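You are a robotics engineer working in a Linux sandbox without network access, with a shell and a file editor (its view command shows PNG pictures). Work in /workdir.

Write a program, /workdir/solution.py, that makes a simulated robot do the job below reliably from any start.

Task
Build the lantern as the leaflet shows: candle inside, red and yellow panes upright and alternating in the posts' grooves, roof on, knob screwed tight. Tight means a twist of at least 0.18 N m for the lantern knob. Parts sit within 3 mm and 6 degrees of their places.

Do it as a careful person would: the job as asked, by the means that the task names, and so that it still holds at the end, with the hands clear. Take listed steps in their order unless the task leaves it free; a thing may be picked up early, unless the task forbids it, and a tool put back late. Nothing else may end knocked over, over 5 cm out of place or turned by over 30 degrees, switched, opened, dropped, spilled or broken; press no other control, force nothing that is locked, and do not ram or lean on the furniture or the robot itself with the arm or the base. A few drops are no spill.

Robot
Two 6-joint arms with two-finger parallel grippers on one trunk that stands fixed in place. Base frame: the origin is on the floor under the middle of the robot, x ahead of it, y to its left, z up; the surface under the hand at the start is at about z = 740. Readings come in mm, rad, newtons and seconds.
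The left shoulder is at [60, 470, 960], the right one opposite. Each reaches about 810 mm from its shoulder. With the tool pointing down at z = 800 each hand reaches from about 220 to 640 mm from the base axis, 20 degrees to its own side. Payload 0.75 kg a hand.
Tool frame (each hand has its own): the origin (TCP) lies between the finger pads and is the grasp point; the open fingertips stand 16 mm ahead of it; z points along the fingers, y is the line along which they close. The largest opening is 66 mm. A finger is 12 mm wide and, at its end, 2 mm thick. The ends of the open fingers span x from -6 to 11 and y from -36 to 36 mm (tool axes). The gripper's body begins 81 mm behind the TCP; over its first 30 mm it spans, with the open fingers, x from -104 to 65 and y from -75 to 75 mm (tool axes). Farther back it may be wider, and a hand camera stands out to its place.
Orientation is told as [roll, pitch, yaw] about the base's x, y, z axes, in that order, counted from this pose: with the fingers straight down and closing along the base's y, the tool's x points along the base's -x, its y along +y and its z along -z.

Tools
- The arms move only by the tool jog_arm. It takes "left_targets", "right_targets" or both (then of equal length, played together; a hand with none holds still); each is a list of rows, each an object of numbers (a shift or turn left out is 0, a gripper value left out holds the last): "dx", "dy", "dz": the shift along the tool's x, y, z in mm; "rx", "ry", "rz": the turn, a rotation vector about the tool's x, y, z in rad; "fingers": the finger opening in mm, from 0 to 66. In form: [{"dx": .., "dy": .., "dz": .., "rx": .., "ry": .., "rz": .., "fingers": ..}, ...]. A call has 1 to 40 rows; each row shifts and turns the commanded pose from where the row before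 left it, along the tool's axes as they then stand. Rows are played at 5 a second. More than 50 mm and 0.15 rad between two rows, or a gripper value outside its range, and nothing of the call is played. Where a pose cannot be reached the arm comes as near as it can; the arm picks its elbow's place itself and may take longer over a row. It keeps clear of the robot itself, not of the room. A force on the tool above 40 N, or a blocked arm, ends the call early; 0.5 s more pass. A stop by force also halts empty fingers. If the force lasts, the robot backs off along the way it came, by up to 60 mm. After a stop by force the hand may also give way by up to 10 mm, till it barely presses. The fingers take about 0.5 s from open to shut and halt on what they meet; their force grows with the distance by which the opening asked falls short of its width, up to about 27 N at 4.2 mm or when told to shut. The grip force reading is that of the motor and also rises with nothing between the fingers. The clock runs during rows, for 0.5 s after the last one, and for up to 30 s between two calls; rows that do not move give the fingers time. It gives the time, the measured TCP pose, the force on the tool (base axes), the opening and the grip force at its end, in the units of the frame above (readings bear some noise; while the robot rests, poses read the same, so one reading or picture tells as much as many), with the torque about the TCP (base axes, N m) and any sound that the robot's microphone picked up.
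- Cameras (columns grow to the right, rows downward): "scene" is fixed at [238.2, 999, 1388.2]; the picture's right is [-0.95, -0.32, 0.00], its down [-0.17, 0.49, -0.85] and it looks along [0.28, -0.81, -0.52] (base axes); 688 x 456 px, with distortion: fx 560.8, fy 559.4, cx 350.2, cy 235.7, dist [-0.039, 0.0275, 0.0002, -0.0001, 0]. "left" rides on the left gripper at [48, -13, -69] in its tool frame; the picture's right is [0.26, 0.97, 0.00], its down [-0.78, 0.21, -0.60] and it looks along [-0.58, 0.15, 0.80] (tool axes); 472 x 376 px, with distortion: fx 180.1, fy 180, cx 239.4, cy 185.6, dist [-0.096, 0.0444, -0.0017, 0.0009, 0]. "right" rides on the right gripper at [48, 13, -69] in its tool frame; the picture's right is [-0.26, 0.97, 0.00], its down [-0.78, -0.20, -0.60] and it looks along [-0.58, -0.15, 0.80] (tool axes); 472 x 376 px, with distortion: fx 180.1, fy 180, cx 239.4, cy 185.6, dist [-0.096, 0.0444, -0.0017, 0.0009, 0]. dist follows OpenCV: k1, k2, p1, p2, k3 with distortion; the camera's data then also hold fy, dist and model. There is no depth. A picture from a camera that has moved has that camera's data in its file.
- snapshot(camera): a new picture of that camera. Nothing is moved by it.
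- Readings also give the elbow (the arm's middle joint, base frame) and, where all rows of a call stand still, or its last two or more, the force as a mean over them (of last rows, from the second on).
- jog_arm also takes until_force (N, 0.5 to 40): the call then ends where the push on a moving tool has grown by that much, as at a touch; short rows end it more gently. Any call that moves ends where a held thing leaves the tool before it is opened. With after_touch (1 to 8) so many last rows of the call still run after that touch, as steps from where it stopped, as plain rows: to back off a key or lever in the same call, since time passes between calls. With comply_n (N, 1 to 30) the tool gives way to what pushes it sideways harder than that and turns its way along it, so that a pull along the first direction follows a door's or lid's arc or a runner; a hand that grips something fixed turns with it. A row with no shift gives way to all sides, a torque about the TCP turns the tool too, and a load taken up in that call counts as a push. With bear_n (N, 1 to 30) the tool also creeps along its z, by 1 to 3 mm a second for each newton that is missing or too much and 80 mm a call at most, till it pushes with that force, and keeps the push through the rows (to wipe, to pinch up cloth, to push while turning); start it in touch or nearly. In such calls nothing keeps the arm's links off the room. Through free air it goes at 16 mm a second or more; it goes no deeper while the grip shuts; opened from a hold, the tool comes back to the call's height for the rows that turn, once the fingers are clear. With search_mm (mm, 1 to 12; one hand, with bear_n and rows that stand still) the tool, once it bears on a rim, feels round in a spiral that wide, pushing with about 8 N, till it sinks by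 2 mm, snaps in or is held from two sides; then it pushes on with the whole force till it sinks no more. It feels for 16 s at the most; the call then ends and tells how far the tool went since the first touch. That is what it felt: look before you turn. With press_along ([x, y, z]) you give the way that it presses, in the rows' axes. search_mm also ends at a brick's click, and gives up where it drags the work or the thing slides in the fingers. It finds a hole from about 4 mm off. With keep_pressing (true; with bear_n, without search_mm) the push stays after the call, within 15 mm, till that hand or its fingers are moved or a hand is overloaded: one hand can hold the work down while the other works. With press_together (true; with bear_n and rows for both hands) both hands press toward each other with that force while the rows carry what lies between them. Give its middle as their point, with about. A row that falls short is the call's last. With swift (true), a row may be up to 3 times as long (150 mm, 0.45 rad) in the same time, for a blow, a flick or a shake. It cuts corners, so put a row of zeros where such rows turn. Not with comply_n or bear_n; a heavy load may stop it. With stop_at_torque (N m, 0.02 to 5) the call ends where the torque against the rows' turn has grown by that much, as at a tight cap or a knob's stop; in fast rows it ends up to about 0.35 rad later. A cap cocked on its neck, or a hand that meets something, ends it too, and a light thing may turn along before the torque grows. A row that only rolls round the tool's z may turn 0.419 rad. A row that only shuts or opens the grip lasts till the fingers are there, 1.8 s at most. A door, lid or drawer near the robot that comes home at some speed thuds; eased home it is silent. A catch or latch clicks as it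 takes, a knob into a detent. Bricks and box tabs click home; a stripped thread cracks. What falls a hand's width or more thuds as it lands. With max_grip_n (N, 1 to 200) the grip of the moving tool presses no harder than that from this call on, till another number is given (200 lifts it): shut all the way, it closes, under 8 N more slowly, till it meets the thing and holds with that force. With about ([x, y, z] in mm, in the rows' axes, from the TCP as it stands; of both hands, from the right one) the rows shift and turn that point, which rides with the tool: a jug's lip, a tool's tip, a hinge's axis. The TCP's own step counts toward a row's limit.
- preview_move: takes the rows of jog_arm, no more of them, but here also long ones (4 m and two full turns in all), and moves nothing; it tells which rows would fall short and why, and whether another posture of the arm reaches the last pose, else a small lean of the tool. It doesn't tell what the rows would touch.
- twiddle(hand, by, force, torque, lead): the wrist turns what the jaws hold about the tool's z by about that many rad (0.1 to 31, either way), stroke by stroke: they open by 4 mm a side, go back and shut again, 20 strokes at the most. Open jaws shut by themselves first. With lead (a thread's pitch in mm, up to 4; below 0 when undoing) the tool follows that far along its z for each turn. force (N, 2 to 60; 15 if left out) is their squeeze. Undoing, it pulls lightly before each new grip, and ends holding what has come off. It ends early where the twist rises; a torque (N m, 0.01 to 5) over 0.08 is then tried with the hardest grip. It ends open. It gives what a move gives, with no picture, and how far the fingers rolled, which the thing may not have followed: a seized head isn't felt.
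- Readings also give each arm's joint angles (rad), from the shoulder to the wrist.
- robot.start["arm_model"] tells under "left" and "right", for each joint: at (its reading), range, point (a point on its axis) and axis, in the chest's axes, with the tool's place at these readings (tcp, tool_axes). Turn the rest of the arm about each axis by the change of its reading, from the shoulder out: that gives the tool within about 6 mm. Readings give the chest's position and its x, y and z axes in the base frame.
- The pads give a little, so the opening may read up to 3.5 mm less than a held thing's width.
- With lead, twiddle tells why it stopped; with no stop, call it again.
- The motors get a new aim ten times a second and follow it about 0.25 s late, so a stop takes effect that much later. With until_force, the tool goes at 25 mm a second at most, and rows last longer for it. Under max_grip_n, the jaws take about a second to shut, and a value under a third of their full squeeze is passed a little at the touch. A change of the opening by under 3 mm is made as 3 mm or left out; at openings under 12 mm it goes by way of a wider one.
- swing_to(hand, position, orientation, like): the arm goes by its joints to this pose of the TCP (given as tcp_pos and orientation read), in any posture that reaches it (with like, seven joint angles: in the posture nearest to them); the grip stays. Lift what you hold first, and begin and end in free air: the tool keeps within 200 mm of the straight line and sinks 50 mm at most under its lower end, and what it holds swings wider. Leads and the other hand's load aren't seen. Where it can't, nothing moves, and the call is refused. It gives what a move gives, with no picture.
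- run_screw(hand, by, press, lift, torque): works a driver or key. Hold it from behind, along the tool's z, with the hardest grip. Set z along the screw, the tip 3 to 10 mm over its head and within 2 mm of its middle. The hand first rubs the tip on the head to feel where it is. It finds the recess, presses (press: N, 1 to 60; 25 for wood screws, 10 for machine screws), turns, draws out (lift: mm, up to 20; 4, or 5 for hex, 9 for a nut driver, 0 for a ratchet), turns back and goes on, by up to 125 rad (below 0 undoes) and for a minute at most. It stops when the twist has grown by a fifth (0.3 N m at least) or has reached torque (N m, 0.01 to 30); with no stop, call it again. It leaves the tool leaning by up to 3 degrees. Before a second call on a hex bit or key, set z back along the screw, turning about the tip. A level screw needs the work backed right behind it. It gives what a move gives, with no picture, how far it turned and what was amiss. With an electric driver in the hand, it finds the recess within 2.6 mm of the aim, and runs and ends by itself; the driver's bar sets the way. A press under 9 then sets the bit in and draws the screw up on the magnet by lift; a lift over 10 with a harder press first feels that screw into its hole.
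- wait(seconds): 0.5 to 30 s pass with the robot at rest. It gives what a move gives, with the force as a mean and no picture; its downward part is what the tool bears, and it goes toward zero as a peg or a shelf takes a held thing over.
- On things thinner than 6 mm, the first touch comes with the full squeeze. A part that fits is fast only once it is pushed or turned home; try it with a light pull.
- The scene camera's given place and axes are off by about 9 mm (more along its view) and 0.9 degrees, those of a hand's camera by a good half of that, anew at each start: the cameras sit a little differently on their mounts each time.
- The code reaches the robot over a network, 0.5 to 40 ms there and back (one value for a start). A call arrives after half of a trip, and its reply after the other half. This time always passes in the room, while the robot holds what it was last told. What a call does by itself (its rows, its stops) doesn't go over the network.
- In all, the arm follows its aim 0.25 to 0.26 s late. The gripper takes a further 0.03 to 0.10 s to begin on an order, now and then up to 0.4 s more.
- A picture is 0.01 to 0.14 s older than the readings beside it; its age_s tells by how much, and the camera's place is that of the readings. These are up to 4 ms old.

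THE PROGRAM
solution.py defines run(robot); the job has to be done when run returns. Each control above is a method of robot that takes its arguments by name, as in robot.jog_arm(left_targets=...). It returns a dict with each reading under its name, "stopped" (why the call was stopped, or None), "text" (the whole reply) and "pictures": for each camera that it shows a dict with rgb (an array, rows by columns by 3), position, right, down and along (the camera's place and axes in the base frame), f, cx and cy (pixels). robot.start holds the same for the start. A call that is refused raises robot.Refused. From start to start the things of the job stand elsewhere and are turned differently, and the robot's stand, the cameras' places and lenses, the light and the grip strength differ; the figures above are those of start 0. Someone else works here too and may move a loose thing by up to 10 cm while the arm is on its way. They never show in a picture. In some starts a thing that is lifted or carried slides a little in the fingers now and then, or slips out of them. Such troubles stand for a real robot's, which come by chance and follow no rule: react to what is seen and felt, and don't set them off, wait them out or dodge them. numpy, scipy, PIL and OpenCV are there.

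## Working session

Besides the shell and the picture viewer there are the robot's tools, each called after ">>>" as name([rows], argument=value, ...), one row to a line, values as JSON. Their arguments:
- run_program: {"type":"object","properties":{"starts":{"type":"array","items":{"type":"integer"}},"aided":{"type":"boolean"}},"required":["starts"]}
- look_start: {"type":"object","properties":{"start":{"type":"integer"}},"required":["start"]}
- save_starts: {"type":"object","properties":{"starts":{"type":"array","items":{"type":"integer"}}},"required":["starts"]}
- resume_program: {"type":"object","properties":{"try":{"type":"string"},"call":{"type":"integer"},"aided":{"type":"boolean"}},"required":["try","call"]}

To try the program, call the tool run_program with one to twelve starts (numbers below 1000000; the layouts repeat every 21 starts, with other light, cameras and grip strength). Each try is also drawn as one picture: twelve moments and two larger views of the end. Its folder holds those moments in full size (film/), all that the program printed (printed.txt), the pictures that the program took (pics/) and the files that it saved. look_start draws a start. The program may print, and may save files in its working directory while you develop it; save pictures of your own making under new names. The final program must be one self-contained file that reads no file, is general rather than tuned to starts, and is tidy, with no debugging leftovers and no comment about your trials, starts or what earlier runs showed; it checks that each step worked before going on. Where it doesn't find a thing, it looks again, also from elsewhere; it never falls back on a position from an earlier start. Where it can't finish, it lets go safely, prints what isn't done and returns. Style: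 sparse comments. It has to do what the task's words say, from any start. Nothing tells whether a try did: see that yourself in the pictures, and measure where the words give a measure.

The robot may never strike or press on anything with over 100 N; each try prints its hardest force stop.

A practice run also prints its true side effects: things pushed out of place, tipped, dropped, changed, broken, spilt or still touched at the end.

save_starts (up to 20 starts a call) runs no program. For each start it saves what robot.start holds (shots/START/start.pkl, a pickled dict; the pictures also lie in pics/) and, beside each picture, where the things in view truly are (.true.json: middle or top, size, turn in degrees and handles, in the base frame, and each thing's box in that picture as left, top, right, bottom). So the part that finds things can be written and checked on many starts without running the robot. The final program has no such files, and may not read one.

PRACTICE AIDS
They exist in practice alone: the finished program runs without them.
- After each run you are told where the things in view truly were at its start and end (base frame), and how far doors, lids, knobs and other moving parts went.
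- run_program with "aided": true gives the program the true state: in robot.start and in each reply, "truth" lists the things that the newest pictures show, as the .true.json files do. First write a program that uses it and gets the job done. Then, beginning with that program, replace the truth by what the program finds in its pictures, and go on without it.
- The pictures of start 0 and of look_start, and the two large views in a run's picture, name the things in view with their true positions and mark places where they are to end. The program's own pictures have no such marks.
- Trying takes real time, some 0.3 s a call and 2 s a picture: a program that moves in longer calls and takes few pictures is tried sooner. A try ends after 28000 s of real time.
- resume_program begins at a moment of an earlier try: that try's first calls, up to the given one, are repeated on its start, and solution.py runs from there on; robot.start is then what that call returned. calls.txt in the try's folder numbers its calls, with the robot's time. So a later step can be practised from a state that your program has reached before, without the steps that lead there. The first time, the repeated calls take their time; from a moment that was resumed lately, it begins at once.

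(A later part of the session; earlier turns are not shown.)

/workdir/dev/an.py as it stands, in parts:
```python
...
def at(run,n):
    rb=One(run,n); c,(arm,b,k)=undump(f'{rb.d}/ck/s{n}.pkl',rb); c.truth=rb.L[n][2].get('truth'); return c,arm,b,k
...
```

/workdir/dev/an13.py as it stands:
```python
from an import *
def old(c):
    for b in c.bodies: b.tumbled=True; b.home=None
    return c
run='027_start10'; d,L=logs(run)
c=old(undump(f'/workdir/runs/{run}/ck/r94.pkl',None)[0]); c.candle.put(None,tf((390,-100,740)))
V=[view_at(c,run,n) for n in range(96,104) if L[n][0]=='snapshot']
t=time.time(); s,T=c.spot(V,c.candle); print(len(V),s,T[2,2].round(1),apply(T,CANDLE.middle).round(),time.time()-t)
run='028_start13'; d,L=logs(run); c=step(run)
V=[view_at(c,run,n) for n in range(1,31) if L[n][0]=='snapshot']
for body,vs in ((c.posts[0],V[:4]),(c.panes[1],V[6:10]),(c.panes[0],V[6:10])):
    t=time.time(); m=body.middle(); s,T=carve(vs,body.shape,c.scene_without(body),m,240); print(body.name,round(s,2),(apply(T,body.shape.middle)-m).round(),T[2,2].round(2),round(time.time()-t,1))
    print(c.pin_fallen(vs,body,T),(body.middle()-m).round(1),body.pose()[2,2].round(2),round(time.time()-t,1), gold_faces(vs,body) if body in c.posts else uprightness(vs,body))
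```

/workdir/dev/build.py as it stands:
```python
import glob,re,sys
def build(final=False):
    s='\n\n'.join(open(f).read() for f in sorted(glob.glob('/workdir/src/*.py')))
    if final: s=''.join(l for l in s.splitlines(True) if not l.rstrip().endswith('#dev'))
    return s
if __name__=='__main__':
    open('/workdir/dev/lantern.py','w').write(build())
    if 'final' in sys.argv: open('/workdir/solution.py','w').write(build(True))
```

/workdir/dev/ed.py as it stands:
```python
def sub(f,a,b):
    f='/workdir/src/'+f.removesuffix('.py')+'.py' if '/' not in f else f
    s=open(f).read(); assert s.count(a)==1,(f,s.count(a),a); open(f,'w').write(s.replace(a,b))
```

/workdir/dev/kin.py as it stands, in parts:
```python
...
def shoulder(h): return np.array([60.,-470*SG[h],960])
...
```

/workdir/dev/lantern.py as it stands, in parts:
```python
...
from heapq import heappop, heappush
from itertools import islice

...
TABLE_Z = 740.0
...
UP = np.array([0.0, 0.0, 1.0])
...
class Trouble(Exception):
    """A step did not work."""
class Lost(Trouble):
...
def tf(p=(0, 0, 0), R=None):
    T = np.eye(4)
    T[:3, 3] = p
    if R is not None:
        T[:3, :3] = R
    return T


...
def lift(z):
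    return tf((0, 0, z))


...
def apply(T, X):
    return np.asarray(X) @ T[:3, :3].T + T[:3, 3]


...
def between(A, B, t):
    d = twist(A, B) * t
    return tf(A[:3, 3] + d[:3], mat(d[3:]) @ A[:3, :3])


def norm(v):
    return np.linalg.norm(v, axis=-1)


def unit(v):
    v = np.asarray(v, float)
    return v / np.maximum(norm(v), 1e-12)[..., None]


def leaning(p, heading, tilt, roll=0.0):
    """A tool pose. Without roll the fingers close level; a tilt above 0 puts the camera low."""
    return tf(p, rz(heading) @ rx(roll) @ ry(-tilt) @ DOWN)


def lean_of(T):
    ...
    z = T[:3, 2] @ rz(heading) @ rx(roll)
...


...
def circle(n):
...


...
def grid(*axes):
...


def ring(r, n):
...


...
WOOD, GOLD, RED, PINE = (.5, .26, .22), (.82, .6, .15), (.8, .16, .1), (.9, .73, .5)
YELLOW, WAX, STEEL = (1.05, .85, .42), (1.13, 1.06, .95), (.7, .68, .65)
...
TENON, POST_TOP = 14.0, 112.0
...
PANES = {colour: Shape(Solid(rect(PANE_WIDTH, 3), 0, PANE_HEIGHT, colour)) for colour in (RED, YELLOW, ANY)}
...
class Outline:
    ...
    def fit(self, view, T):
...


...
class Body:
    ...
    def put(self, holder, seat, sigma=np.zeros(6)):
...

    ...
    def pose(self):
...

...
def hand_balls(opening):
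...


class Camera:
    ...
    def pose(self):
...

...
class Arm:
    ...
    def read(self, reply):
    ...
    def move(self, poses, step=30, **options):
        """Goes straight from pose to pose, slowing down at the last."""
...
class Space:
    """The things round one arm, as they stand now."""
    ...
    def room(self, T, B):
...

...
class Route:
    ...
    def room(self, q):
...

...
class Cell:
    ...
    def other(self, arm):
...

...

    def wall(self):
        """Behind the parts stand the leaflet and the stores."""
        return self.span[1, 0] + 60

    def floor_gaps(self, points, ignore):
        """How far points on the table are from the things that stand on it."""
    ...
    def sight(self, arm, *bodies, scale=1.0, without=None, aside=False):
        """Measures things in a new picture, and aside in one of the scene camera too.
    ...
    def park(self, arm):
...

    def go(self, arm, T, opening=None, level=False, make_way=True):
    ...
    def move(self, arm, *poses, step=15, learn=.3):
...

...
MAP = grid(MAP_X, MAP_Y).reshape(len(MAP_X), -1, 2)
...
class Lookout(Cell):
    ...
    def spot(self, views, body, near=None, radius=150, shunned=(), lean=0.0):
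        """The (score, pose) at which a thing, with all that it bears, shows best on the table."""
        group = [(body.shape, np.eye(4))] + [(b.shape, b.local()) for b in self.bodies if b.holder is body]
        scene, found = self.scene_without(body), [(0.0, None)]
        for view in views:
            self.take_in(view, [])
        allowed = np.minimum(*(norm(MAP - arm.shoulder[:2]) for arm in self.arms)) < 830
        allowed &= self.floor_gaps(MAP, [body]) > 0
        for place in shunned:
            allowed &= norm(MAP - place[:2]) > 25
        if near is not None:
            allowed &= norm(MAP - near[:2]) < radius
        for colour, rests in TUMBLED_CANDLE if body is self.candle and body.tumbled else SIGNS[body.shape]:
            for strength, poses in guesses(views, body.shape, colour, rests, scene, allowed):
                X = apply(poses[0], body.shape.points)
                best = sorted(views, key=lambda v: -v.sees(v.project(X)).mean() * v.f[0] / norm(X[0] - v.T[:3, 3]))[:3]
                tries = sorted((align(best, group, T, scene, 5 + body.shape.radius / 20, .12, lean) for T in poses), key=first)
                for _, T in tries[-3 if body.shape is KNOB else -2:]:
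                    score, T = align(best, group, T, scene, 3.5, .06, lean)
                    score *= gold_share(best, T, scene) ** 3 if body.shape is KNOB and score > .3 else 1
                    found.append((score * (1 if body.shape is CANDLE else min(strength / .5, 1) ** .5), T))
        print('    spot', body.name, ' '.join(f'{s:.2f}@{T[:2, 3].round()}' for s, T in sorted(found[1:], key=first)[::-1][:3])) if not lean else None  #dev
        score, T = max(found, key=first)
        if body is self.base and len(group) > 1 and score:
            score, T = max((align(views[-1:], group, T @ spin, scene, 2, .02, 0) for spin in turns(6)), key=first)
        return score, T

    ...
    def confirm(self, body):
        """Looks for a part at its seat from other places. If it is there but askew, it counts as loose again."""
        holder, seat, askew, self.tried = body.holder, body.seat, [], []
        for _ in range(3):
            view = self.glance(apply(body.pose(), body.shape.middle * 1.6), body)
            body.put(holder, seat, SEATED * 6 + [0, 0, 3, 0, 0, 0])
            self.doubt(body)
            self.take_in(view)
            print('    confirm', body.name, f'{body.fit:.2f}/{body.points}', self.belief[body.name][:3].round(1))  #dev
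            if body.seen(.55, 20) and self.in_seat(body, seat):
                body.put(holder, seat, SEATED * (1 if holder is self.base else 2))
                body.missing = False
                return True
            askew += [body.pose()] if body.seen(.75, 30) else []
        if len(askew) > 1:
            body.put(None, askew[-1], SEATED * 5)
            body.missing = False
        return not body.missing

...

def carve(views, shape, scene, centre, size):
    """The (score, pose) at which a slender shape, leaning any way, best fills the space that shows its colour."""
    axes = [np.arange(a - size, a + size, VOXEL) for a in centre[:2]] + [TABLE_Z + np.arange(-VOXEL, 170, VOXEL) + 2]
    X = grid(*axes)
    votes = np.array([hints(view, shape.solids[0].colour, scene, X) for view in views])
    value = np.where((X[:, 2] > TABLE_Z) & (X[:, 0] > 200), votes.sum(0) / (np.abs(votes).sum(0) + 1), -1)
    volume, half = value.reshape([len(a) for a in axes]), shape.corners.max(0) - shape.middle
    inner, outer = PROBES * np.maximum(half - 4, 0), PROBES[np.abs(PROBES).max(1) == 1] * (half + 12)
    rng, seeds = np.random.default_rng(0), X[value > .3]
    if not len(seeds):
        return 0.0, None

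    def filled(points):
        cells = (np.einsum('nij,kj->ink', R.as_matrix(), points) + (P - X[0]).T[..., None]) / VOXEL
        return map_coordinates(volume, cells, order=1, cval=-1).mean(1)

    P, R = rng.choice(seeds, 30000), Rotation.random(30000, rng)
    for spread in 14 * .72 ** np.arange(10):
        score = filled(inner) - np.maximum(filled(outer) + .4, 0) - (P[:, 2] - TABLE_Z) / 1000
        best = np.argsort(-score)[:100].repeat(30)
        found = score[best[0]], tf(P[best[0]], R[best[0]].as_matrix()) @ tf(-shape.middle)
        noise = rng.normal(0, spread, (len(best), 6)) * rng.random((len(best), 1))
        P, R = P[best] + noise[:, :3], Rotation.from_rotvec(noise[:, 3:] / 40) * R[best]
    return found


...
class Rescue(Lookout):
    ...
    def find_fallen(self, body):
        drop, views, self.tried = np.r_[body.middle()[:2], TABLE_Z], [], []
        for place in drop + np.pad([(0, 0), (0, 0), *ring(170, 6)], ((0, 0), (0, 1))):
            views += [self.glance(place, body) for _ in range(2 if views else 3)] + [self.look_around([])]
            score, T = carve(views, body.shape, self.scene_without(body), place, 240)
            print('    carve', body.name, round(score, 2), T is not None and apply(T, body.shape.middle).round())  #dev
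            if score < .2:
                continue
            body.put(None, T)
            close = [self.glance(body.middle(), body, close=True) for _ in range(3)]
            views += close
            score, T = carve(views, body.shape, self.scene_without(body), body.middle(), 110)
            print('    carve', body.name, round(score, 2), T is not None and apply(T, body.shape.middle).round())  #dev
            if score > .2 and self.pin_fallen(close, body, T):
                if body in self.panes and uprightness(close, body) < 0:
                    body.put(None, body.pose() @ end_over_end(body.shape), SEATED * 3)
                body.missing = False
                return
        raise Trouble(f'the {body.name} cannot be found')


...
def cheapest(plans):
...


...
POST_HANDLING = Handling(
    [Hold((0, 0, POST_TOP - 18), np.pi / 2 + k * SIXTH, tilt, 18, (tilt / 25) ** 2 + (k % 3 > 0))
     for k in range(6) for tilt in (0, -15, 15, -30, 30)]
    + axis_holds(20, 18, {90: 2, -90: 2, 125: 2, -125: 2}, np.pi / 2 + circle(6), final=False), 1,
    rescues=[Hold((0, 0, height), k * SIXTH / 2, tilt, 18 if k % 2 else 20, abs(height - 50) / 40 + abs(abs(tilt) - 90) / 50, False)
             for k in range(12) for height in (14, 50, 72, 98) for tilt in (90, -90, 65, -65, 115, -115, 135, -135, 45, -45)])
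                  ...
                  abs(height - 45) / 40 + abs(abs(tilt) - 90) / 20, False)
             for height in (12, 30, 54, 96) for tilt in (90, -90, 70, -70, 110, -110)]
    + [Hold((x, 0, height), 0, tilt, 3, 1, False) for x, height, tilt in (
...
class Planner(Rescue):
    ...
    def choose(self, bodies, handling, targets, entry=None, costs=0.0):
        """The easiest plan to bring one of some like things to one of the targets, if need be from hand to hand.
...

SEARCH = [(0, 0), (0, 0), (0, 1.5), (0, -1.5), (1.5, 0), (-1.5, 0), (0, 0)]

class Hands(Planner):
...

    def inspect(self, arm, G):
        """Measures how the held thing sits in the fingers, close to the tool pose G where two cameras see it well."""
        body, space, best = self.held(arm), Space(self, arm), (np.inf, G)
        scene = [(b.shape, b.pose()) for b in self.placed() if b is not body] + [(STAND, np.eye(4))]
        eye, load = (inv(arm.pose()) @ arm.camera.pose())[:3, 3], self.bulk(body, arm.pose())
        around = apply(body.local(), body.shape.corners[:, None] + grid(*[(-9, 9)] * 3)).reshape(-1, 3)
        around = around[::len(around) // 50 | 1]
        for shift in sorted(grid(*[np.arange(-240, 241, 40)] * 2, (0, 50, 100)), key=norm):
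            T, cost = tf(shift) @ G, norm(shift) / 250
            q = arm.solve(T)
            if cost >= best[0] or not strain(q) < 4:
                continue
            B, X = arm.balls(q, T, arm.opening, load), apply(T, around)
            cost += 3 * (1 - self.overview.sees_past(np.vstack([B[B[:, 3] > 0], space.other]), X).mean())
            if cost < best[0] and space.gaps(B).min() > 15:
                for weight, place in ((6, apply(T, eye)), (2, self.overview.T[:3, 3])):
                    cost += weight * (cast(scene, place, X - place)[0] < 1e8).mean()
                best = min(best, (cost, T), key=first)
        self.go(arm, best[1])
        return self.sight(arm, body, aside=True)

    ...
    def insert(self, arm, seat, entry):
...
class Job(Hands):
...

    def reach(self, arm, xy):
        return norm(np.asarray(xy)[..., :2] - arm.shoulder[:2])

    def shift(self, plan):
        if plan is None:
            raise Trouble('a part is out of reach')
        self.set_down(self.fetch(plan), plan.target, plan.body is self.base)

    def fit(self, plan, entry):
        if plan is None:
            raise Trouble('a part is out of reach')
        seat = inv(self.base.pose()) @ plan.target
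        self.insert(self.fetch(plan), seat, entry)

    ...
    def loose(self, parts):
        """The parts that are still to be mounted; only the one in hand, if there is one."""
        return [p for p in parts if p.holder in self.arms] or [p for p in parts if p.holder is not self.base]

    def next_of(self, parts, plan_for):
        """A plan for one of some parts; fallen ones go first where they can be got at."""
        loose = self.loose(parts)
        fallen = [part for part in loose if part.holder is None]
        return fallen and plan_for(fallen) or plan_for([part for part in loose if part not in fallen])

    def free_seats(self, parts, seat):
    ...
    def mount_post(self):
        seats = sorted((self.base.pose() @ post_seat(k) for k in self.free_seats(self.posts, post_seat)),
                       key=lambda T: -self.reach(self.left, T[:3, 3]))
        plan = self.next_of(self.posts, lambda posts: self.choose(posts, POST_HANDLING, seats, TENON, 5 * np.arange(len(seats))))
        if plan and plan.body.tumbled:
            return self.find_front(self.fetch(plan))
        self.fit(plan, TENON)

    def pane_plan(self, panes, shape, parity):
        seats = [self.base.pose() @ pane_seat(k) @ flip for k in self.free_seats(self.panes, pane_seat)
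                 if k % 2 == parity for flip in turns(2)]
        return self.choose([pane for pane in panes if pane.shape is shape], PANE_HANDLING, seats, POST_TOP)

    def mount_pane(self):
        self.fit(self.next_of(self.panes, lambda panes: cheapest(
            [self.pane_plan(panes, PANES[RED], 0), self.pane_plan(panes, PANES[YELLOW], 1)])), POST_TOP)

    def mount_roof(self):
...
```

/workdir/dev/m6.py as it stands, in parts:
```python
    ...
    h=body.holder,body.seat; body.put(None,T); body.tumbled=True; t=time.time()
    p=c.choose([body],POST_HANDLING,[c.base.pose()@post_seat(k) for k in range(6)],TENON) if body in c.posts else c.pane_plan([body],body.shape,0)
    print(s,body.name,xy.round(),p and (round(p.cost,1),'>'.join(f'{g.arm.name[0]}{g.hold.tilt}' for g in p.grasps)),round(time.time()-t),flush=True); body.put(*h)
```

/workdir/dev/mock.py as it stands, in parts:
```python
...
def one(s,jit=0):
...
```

```bash
cd /workdir; python3 - <<'E'
import sys; sys.path.insert(0,'dev')
from ed import sub
sub('i_job','''        """The parts that are still to be mounted; only the one in hand, if there is one."""
        return [p for p in parts if p.holder in self.arms] or [p for p in parts if p.holder is not self.base]

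    def next_of(self, parts, plan_for):
        """A plan for one of some parts; fallen ones go first where they can be got at."""
        loose = self.loose(parts)
        fallen = [part for part in loose if part.holder is None]
        return fallen and plan_for(fallen) or plan_for([part for part in loose if part not in fallen])
''','''        """The parts that are still to be mounted; only those in hand or on the table, if there are any."""
        return ([p for p in parts if p.holder in self.arms] or [p for p in parts if p.holder is None]
                or [p for p in parts if p.holder is not self.base])
''')
sub('i_job',"plan = self.next_of(self.posts, lambda posts: self.choose(posts, POST_HANDLING, seats, TENON, 5 * np.arange(len(seats))))","plan = self.choose(self.loose(self.posts), POST_HANDLING, seats, TENON, 5 * np.arange(len(seats)))")
sub('i_job',"def pane_plan(self, panes, shape, parity):","def pane_plan(self, shape, parity):")
sub('i_job',"[pane for pane in panes if pane.shape is shape]","[p for p in self.loose(self.panes) if p.shape is shape]")
sub('i_job','''        self.fit(self.next_of(self.panes, lambda panes: cheapest(
            [self.pane_plan(panes, PANES[RED], 0), self.pane_plan(panes, PANES[YELLOW], 1)])), POST_TOP)
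''','''        self.fit(cheapest([self.pane_plan(PANES[RED], 0), self.pane_plan(PANES[YELLOW], 1)]), POST_TOP)
''')
sub('i_job','''    def reach(self, arm, xy):
        return norm(np.asarray(xy)[..., :2] - arm.shoulder[:2])

    def shift(self, plan):
        if plan is None:
            raise Trouble('a part is out of reach')
''','''    def bring_within_reach(self):
        for body in (self.candle, *self.posts, *self.panes, self.knob):
            if body.holder is None and body.tumbled:
                return self.rake(body)
        raise Trouble('a part is out of reach')

    def shift(self, plan):
        if plan is None:
            return self.bring_within_reach()
''')
sub('i_job','''        if plan is None:
            raise Trouble('a part is out of reach')
        seat =''','''        if plan is None:
            return self.bring_within_reach()
        seat =''')
sub('f_cell','''    def wall(self):
        """Behind the parts stand the leaflet and the stores."""
        return self.span[1, 0] + 60
''','''    def reach(self, arm, xy):
        return norm(np.asarray(xy)[..., :2] - arm.shoulder[:2])

    def wall(self):
        """Behind the parts stand the leaflet and the stores."""
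        return self.span[1, 0] + 60

    def within_bounds(self, X):
        """Which points are over the part of the table that is in use."""
        low, high = self.span + [[-50, -150], [90, 200]]
        return ((X[..., :2] > low) & (X[..., :2] < high)).all(-1)
''')
sub('f_find',"        for place in shunned:\n","        if self.span is not None:\n            allowed &= self.within_bounds(MAP)\n        for place in shunned:\n")
sub('f_finds','''def carve(views, shape, scene, centre, size):
''','''def carve(views, shape, scene, centre, size, allowed):
''')
sub('f_finds',"np.where((X[:, 2] > TABLE_Z) & (X[:, 0] > 200), votes","np.where((X[:, 2] > TABLE_Z) & allowed(X), votes")
sub('f_finds','''        drop, views, self.tried = np.r_[body.middle()[:2], TABLE_Z], [], []
''','''        drop, views, shunned, self.tried = np.r_[body.middle()[:2], TABLE_Z], [], [(0, 0, 0)], []

        def allowed(X):
            return self.within_bounds(X) & (cdist(X, shunned).min(1) > 30)

''')
sub('f_finds',"place, 240)","place, 240, allowed)")
sub('f_finds',"body.middle(), 110)","body.middle(), 110, allowed)")
sub('f_finds','''                body.missing = False
                return
''','''                body.missing = False
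                return
            shunned.append(body.middle())
''')
sub('g_plans',"for tilt in (90, -90, 70, -70, 110, -110)]","for tilt in (90, -90, 70, -70, 110, -110, 50, -50, 130, -130)]")
sub('h_skills','''    def inspect(self, arm, G):''','''    def rake(self, body):
        """Sweeps a fallen part with the fingertips toward a place where a hand can take it."""
        X, options, B = apply(body.pose(), body.shape.points), [], hand_balls(RAKE)
        middle, ways, costs = body.middle()[:2], [], []
        height = max(X[:, 2].min(), TABLE_Z) + (1.5 if body in self.panes else 6)
        for way, length in product(ring(1, 12), (45, 100)):
            path = X[:, :2] + np.linspace(0, length, 6)[:, None, None] * way
            gaps = self.floor_gaps(path, [body]).min(1)
            if gaps[1:].min() > min(gaps[0], 4) and (path[-1].min(0) > self.span[0] - 10).all():
                end = middle + length * way
                cost = max(min(self.reach(arm, end) for arm in self.arms) - 480, 0) / 20 + max(60 - gaps[-1], 0) / 8
                for (heading, tilt), back in product(grid(circle(12), np.radians([0, -25, 25, -45, -65])), (10, 26)):
                    G = leaning((*(middle - way * (((middle - X[:, :2]) @ way).max() + back)), 0), heading, tilt) @ lift(-14)
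                    G = lift(height - (apply(G, B[:, :3])[:, 2] - B[:, 3]).min()) @ G
                    E = tf((*(length + back) * way, 0)) @ G
                    ways.append([lift(40) @ G, G, between(G, E, .5), E, lift(40) @ E])
                    costs.append(cost + back / 20 + 3 * abs(G[:2, 1] @ way))
        for arm in self.arms if ways else ():
            space, ranked = Space(self, arm), Space(self, arm, [body], alone=True).ranked(np.array(ways), RAKE, np.array(costs))
            options += islice(((cost, arm, ways[k]) for cost, k in ranked if space.room(ways[k][1], B) > 1), 1)
        if not options:
            raise Trouble(f'the {body.name} lies out of reach')
        _, arm, (above, start, _, end, _) = min(options, key=first)
        print('rake', body.name, arm.name, start[:3, 3].round(), end[:3, 3].round(), np.degrees(lean_of(start)).round())  #dev
        self.park(self.other(arm))
        self.go(arm, above, RAKE)
        self.sight(arm, body)
        self.move(arm, lift(-3) @ start, step=6, learn=0)
        self.move(arm, lift(-3) @ end, step=6, learn=0)
        self.move(arm, tf(unit(start[:3, 3] - end[:3, 3]) * 25 + 45 * UP) @ end, step=9)
        body.put(None, tf(end[:3, 3] - start[:3, 3]) @ body.pose())
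        raise Lost(body)

    def inspect(self, arm, G):''')
sub('h_skills',"SEARCH = [","RAKE = 24\nSEARCH = [")
sub('a_geom',"from itertools import islice","from itertools import islice, product")
E
python3 dev/build.py; cd dev; sed -i "s/c.pane_plan(\[body\],body.shape,0)/c.pane_plan(body.shape,0)/" m6.py; python3 - <<'E'
s=open('m6.py').read()
s=s.replace("flush=True); body.put(*h)","""flush=True)
    if p is None:
        try: c.rake(body)
        except Trouble as e: print('   ',e,round(time.time()-t))
    body.put(*h)""")
open('m6.py','w').write(s)
s=open('an13.py').read(); s=s[:s.index("run='028_start13'")]; open('an13.py','w').write(s)
E
python3 an13.py; timeout 500 python3 m6.py 0 13 15 | cut -c1-110
```

```text
    spot candle 
13 post 0 [628.  -8.] None 0
rake post 0 right [658. -82. 807.] [603.  13. 807.] [-120.  -65.    0.]
    the post 0 is not where it was 1
13 post 0 [663.  81.] None 0
    the post 0 lies out of reach 0
13 post 0 [ 516. -110.] (np.float64(5.3), 'r90>l0') 1
13 pane 0 [574.  55.] None 0
rake pane 0 left [536. 120. 759.] [564.  73. 759.] [-60.  25.   0.]
    the pane 0 is not where it was 0
13 pane 0 [638.  50.] None 0
    the pane 0 lies out of reach 0
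13 pane 0 [583. 102.] None 0
rake pane 0 left [544. 169. 759.] [572. 122. 759.] [-60.  25.   0.]
    the pane 0 is not where it was 0
15 post 0 [631. 214.] None 0
rake post 0 left [594. 277. 764.] [621. 229. 764.] [-60.  25.   0.]
    the post 0 is not where it was 1
15 post 0 [794. 216.] None 0
    the post 0 lies out of reach 1
15 post 0 [601. 139.] None 28
rake post 0 left [601. 221. 762.] [601. 166. 762.] [ 90. -45.   0.]
    the post 0 is not where it was 28
15 pane 0 [767. 167.] None 0
    the pane 0 lies out of reach 0
15 pane 0 [821. 394.] None 0
    the pane 0 lies out of reach 0
15 pane 0 [647. 317.] (np.float64(9.8), 'l90>r78>l-12') 12Traceback (most recent call last):
  File "/workdir/dev/an13.py", line 8, in <module>
    t=time.time(); s,T=c.spot(V,c.candle); print(len(V),s,T[2,2].round(1),apply(T,CANDLE.middle).round(),time.time()-t)
                                                          ~^^^^^
TypeError: 'NoneType' object is not subscriptable
```

```bash
cd /workdir && wc -l src/*.py && ls dev runs | head -120
```

```text
   210 src/a_geom.py
    54 src/b_shapes.py
   332 src/c_vision.py
   243 src/d_arm.py
   165 src/e_space.py
   206 src/f_cell.py
   290 src/f_find.py
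   128 src/f_finds.py
   180 src/g_plans.py
   218 src/h_skills.py
   333 src/i_job.py
  2359 total
dev:
__pycache__
an.py
an1.py
an10.py
an11.py
an12.py
an13.py
an2.py
an3.py
an4.py
an5.py
an6.py
an7.py
an8.py
an9.py
brief.sh
build.py
cc.py
cv1.py
cv2_.py
cv3.py
cv4.py
cv5.py
data.py
dbg.py
dc.py
dc2.py
dc3.py
dr.py
ed.py
err1.py
err2.py
err3.py
fing.py
fing2.py
fing3.py
fr1.py
fr2.py
fr3.py
g1.py
g2.py
g3.py
g4.py
g5.py
geo0.py
geo1.py
geo2.py
ins.py
jr.py
kin.py
lantern.py
lay.py
m5.py
m6.py
mock.py
mont.py
moved.py
plot.py
probe.py
rp.py
sv.py
sv2.py
t1.py
tr.py
vis.py

runs:
002_start1
003_start0
004_start0
005_start0
006_start0
006_start2
006_start4
007_start0
007_start4
008_start18
009_start18
010_start17
011_start19
012_start1
012_start19
013_start19
014_start19
015_start19
016_start19
017_start19
018_start19
019_start19
020_start19
021_start19
022_start0
022_start10
022_start12
022_start14
022_start15
022_start2
022_start3
022_start5
022_start6
022_start7
022_start8
022_start9
023_start0
023_start12
023_start14
023_start15
023_start2
023_start3
023_start5
023_start6
023_start7
023_start9
024_start17
024_start19
025_start0
025_start1
025_start2
025_start3
```

```bash
cd /workdir && cat dev/build.py dev/probe.py dev/mock.py dev/brief.sh
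```

```text
import glob,re,sys
def build(final=False):
    s='\n\n'.join(open(f).read() for f in sorted(glob.glob('/workdir/src/*.py')))
    if final: s=''.join(l for l in s.splitlines(True) if not l.rstrip().endswith('#dev'))
    return s
if __name__=='__main__':
    open('/workdir/dev/lantern.py','w').write(build())
    if 'final' in sys.argv: open('/workdir/solution.py','w').write(build(True))
import os; os.environ['OMP_NUM_THREADS']=os.environ['OPENBLAS_NUM_THREADS']='1'
import sys,shutil; sys.path.insert(0,'/workdir/dev')
from dbg import *
def run(robot):
    shutil.copy('/workdir/dev/lantern.py','lantern.py')
    rec=Rec(robot); hook(rec,True); dumps(rec); out=sys.stdout; sys.stdout=open('out.txt','w',buffering=1); t0=time.process_time()
    try: LN.run(rec)
    finally:
        rec.save(); print(f'END n={rec.n} t={rec.log[-1][2].get("time")} cpu={time.process_time()-t0:.0f}'); sys.stdout=out
        print(''.join(l[:110].rstrip()+'\n' for l in [l for l in open('out.txt') if l.startswith(('  TROUBLE','Not done','END'))][-4:]))
import os; os.environ['OMP_NUM_THREADS']=os.environ['OPENBLAS_NUM_THREADS']='1'
from dbg import *; import lay,sys,io,contextlib,traceback
class Fake:
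    Refused=Exception
    def __init__(s,st): s.start=st
rows=[0]
def follow(a,path,fingers=None,**k):
    a.q=np.array(path[-1]); rows[0]+=len(path)+3
    if fingers is not None: a.opening=fingers
def grip(a,o): a.opening=o if o else a.want; rows[0]+=6
Arm.follow=follow; Arm.grip=grip; Arm.settle=lambda *a,**k:True
LN.st=LN.sp=lambda *a:None
tk=Job.take
def take(c,b,p,*a,**k): p.arm.want=p.hold.width; return tk(c,b,p,*a,**k)
Job.take=take; Job.look=Job.sight=lambda *a,**k:None
def roll(a,x,step,**k): a.q=a.q+[0,0,0,0,0,x]; return 'torque' if k else None
Arm.roll=roll; Arm.torque=lambda a:.3+a.q[5]*9; Job.watch=lambda c:None
gk=Job.grip_knob
def grip_knob(c,a,r): a.want=28; c.knob.put(c.base,lift(KNOB_SEAT)); return gk(c,a,r)
Job.grip_knob=grip_knob
def one(s,jit=0):
    c=Job(Fake(pickle.load(open(f'/workdir/shots/{s}/start.pkl','rb')))); from_truth(c,lay.things(s)); rows[0]=0
    for a in c.arms: a.q=a.joints_for(leaning((330,a.side*520,1050),0,0))
    out=io.StringIO(); t0=time.time(); res='ok'
    with contextlib.redirect_stdout(out):
        try:
            for n in range(30):
                if not c.undone(): break
                step=c.next_step()
                step()
            else: res='LOOP'
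        except Trouble as e: res=f'FAIL {step.__name__} {e} @'+'/'.join(f'{f.name}' for f in traceback.extract_tb(e.__traceback__)[2:]).replace('take/take','take')
    L=out.getvalue().splitlines()
    def short(l):
        w=l.replace('[',' ').replace(']',' ').split()
        if w[0]!='fetch': return l if w[0]=='site' else ''
        n=w[1]; cost,ch=w[-5:-3]
        if (n=='post' and float(cost)<3) or (n=='pane' and float(cost)<7) or (n=='roof' and float(cost)<2): return ''
        return f"{n}:{cost}/{ch}"+(f"@{w[-3]}{w[-2]}" if float(w[-1])<760 and n!='base' else '')
    print(s,res,f'cpu{time.time()-t0:.0f} move{rows[0]/5:.0f}s |',' '.join(filter(None,map(short,L))),flush=True)
if __name__=='__main__':
    from multiprocessing import Pool
    S=[int(a) for a in sys.argv[1:]] or range(20)
    with Pool(2) as p: p.map(one,S,1)
#!/bin/bash
# brief.sh RUN : events of a run
grep -n "TROUBLE\|STOP\|REACH\|^site\|fetch \(base\|candle\|knob\|roof\)\|confirm\|torques\|Not done" /workdir/runs/$1/out.txt | sed 's/stopped in row/row/; s/the force on the tool passed.*/force/; s/the torque grew.*/torque/; s/is not where it was/lost/' | cut -c1-${2:-130} | awk -v m=${3:-16} 'NR<=m'
```

```bash
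cd /workdir && python3 dev/build.py && cd dev && timeout 560 python3 mock.py 0 1 2 3 4 5 6 7 2>&1 | cut -c1-220
```

```text
0 ok cpu28 move660s | site [430. 172.] cost 4.0 now inf [] base:0.7/l-45 site [430. 172.] cost -5.5 now 0.5 [] candle:7.9/r-48>l60 pane:7.1/r78>l-12 knob:6.9/r110>l0
1 ok cpu41 move667s | site [455. 193.] cost 1.2 now inf [] base:0.4/l-30 site [455. 193.] cost -5.5 now 0.5 [] candle:1.1/l-48 knob:7.2/r-128>l0
2 ok cpu31 move673s | site [355.  81.] cost 1.2 now inf [] base:0.5/l-30 site [355.  81.] cost -5.3 now 0.7 [] candle:1.7/r-48 knob:9.1/r110>l0
3 ok cpu32 move652s | site [436. 182.] cost 1.4 now inf [] base:0.5/l-30 site [436. 182.] cost -5.6 now 0.4 [] candle:6.9/r66 pane:7.2/r-60>l22 knob:7.9/r110>l0
4 ok cpu54 move762s | site [421. 138.] cost 1.5 now inf [] base:0.5/l-30 site [421. 138.] cost -5.2 now 0.8 [] candle:7.5/l60 knob:7.0/r-110>l0
5 ok cpu56 move791s | site [434. 513.] cost 4.4 now 5.9 [] base:0.4/l-30 site [434. 513.] cost -5.9 now 0.1 [] candle:2.7/l-54 knob:6.7/r-128>l0
6 ok cpu38 move809s | site [477. 608.] cost 5.1 now inf [] base:0.7/l-45 site [477. 608.] cost -5.8 now 0.2 [] candle:1.1/l-54 knob:8.8/r-110>l0
7 ok cpu36 move659s | site [386. 125.] cost 3.9 now inf [] base:1.7/r40 site [386. 125.] cost -5.6 now 0.4 [] candle:1.4/r-48 pane:7.3/r-60>l22 knob:6.7/r-128>l0
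```

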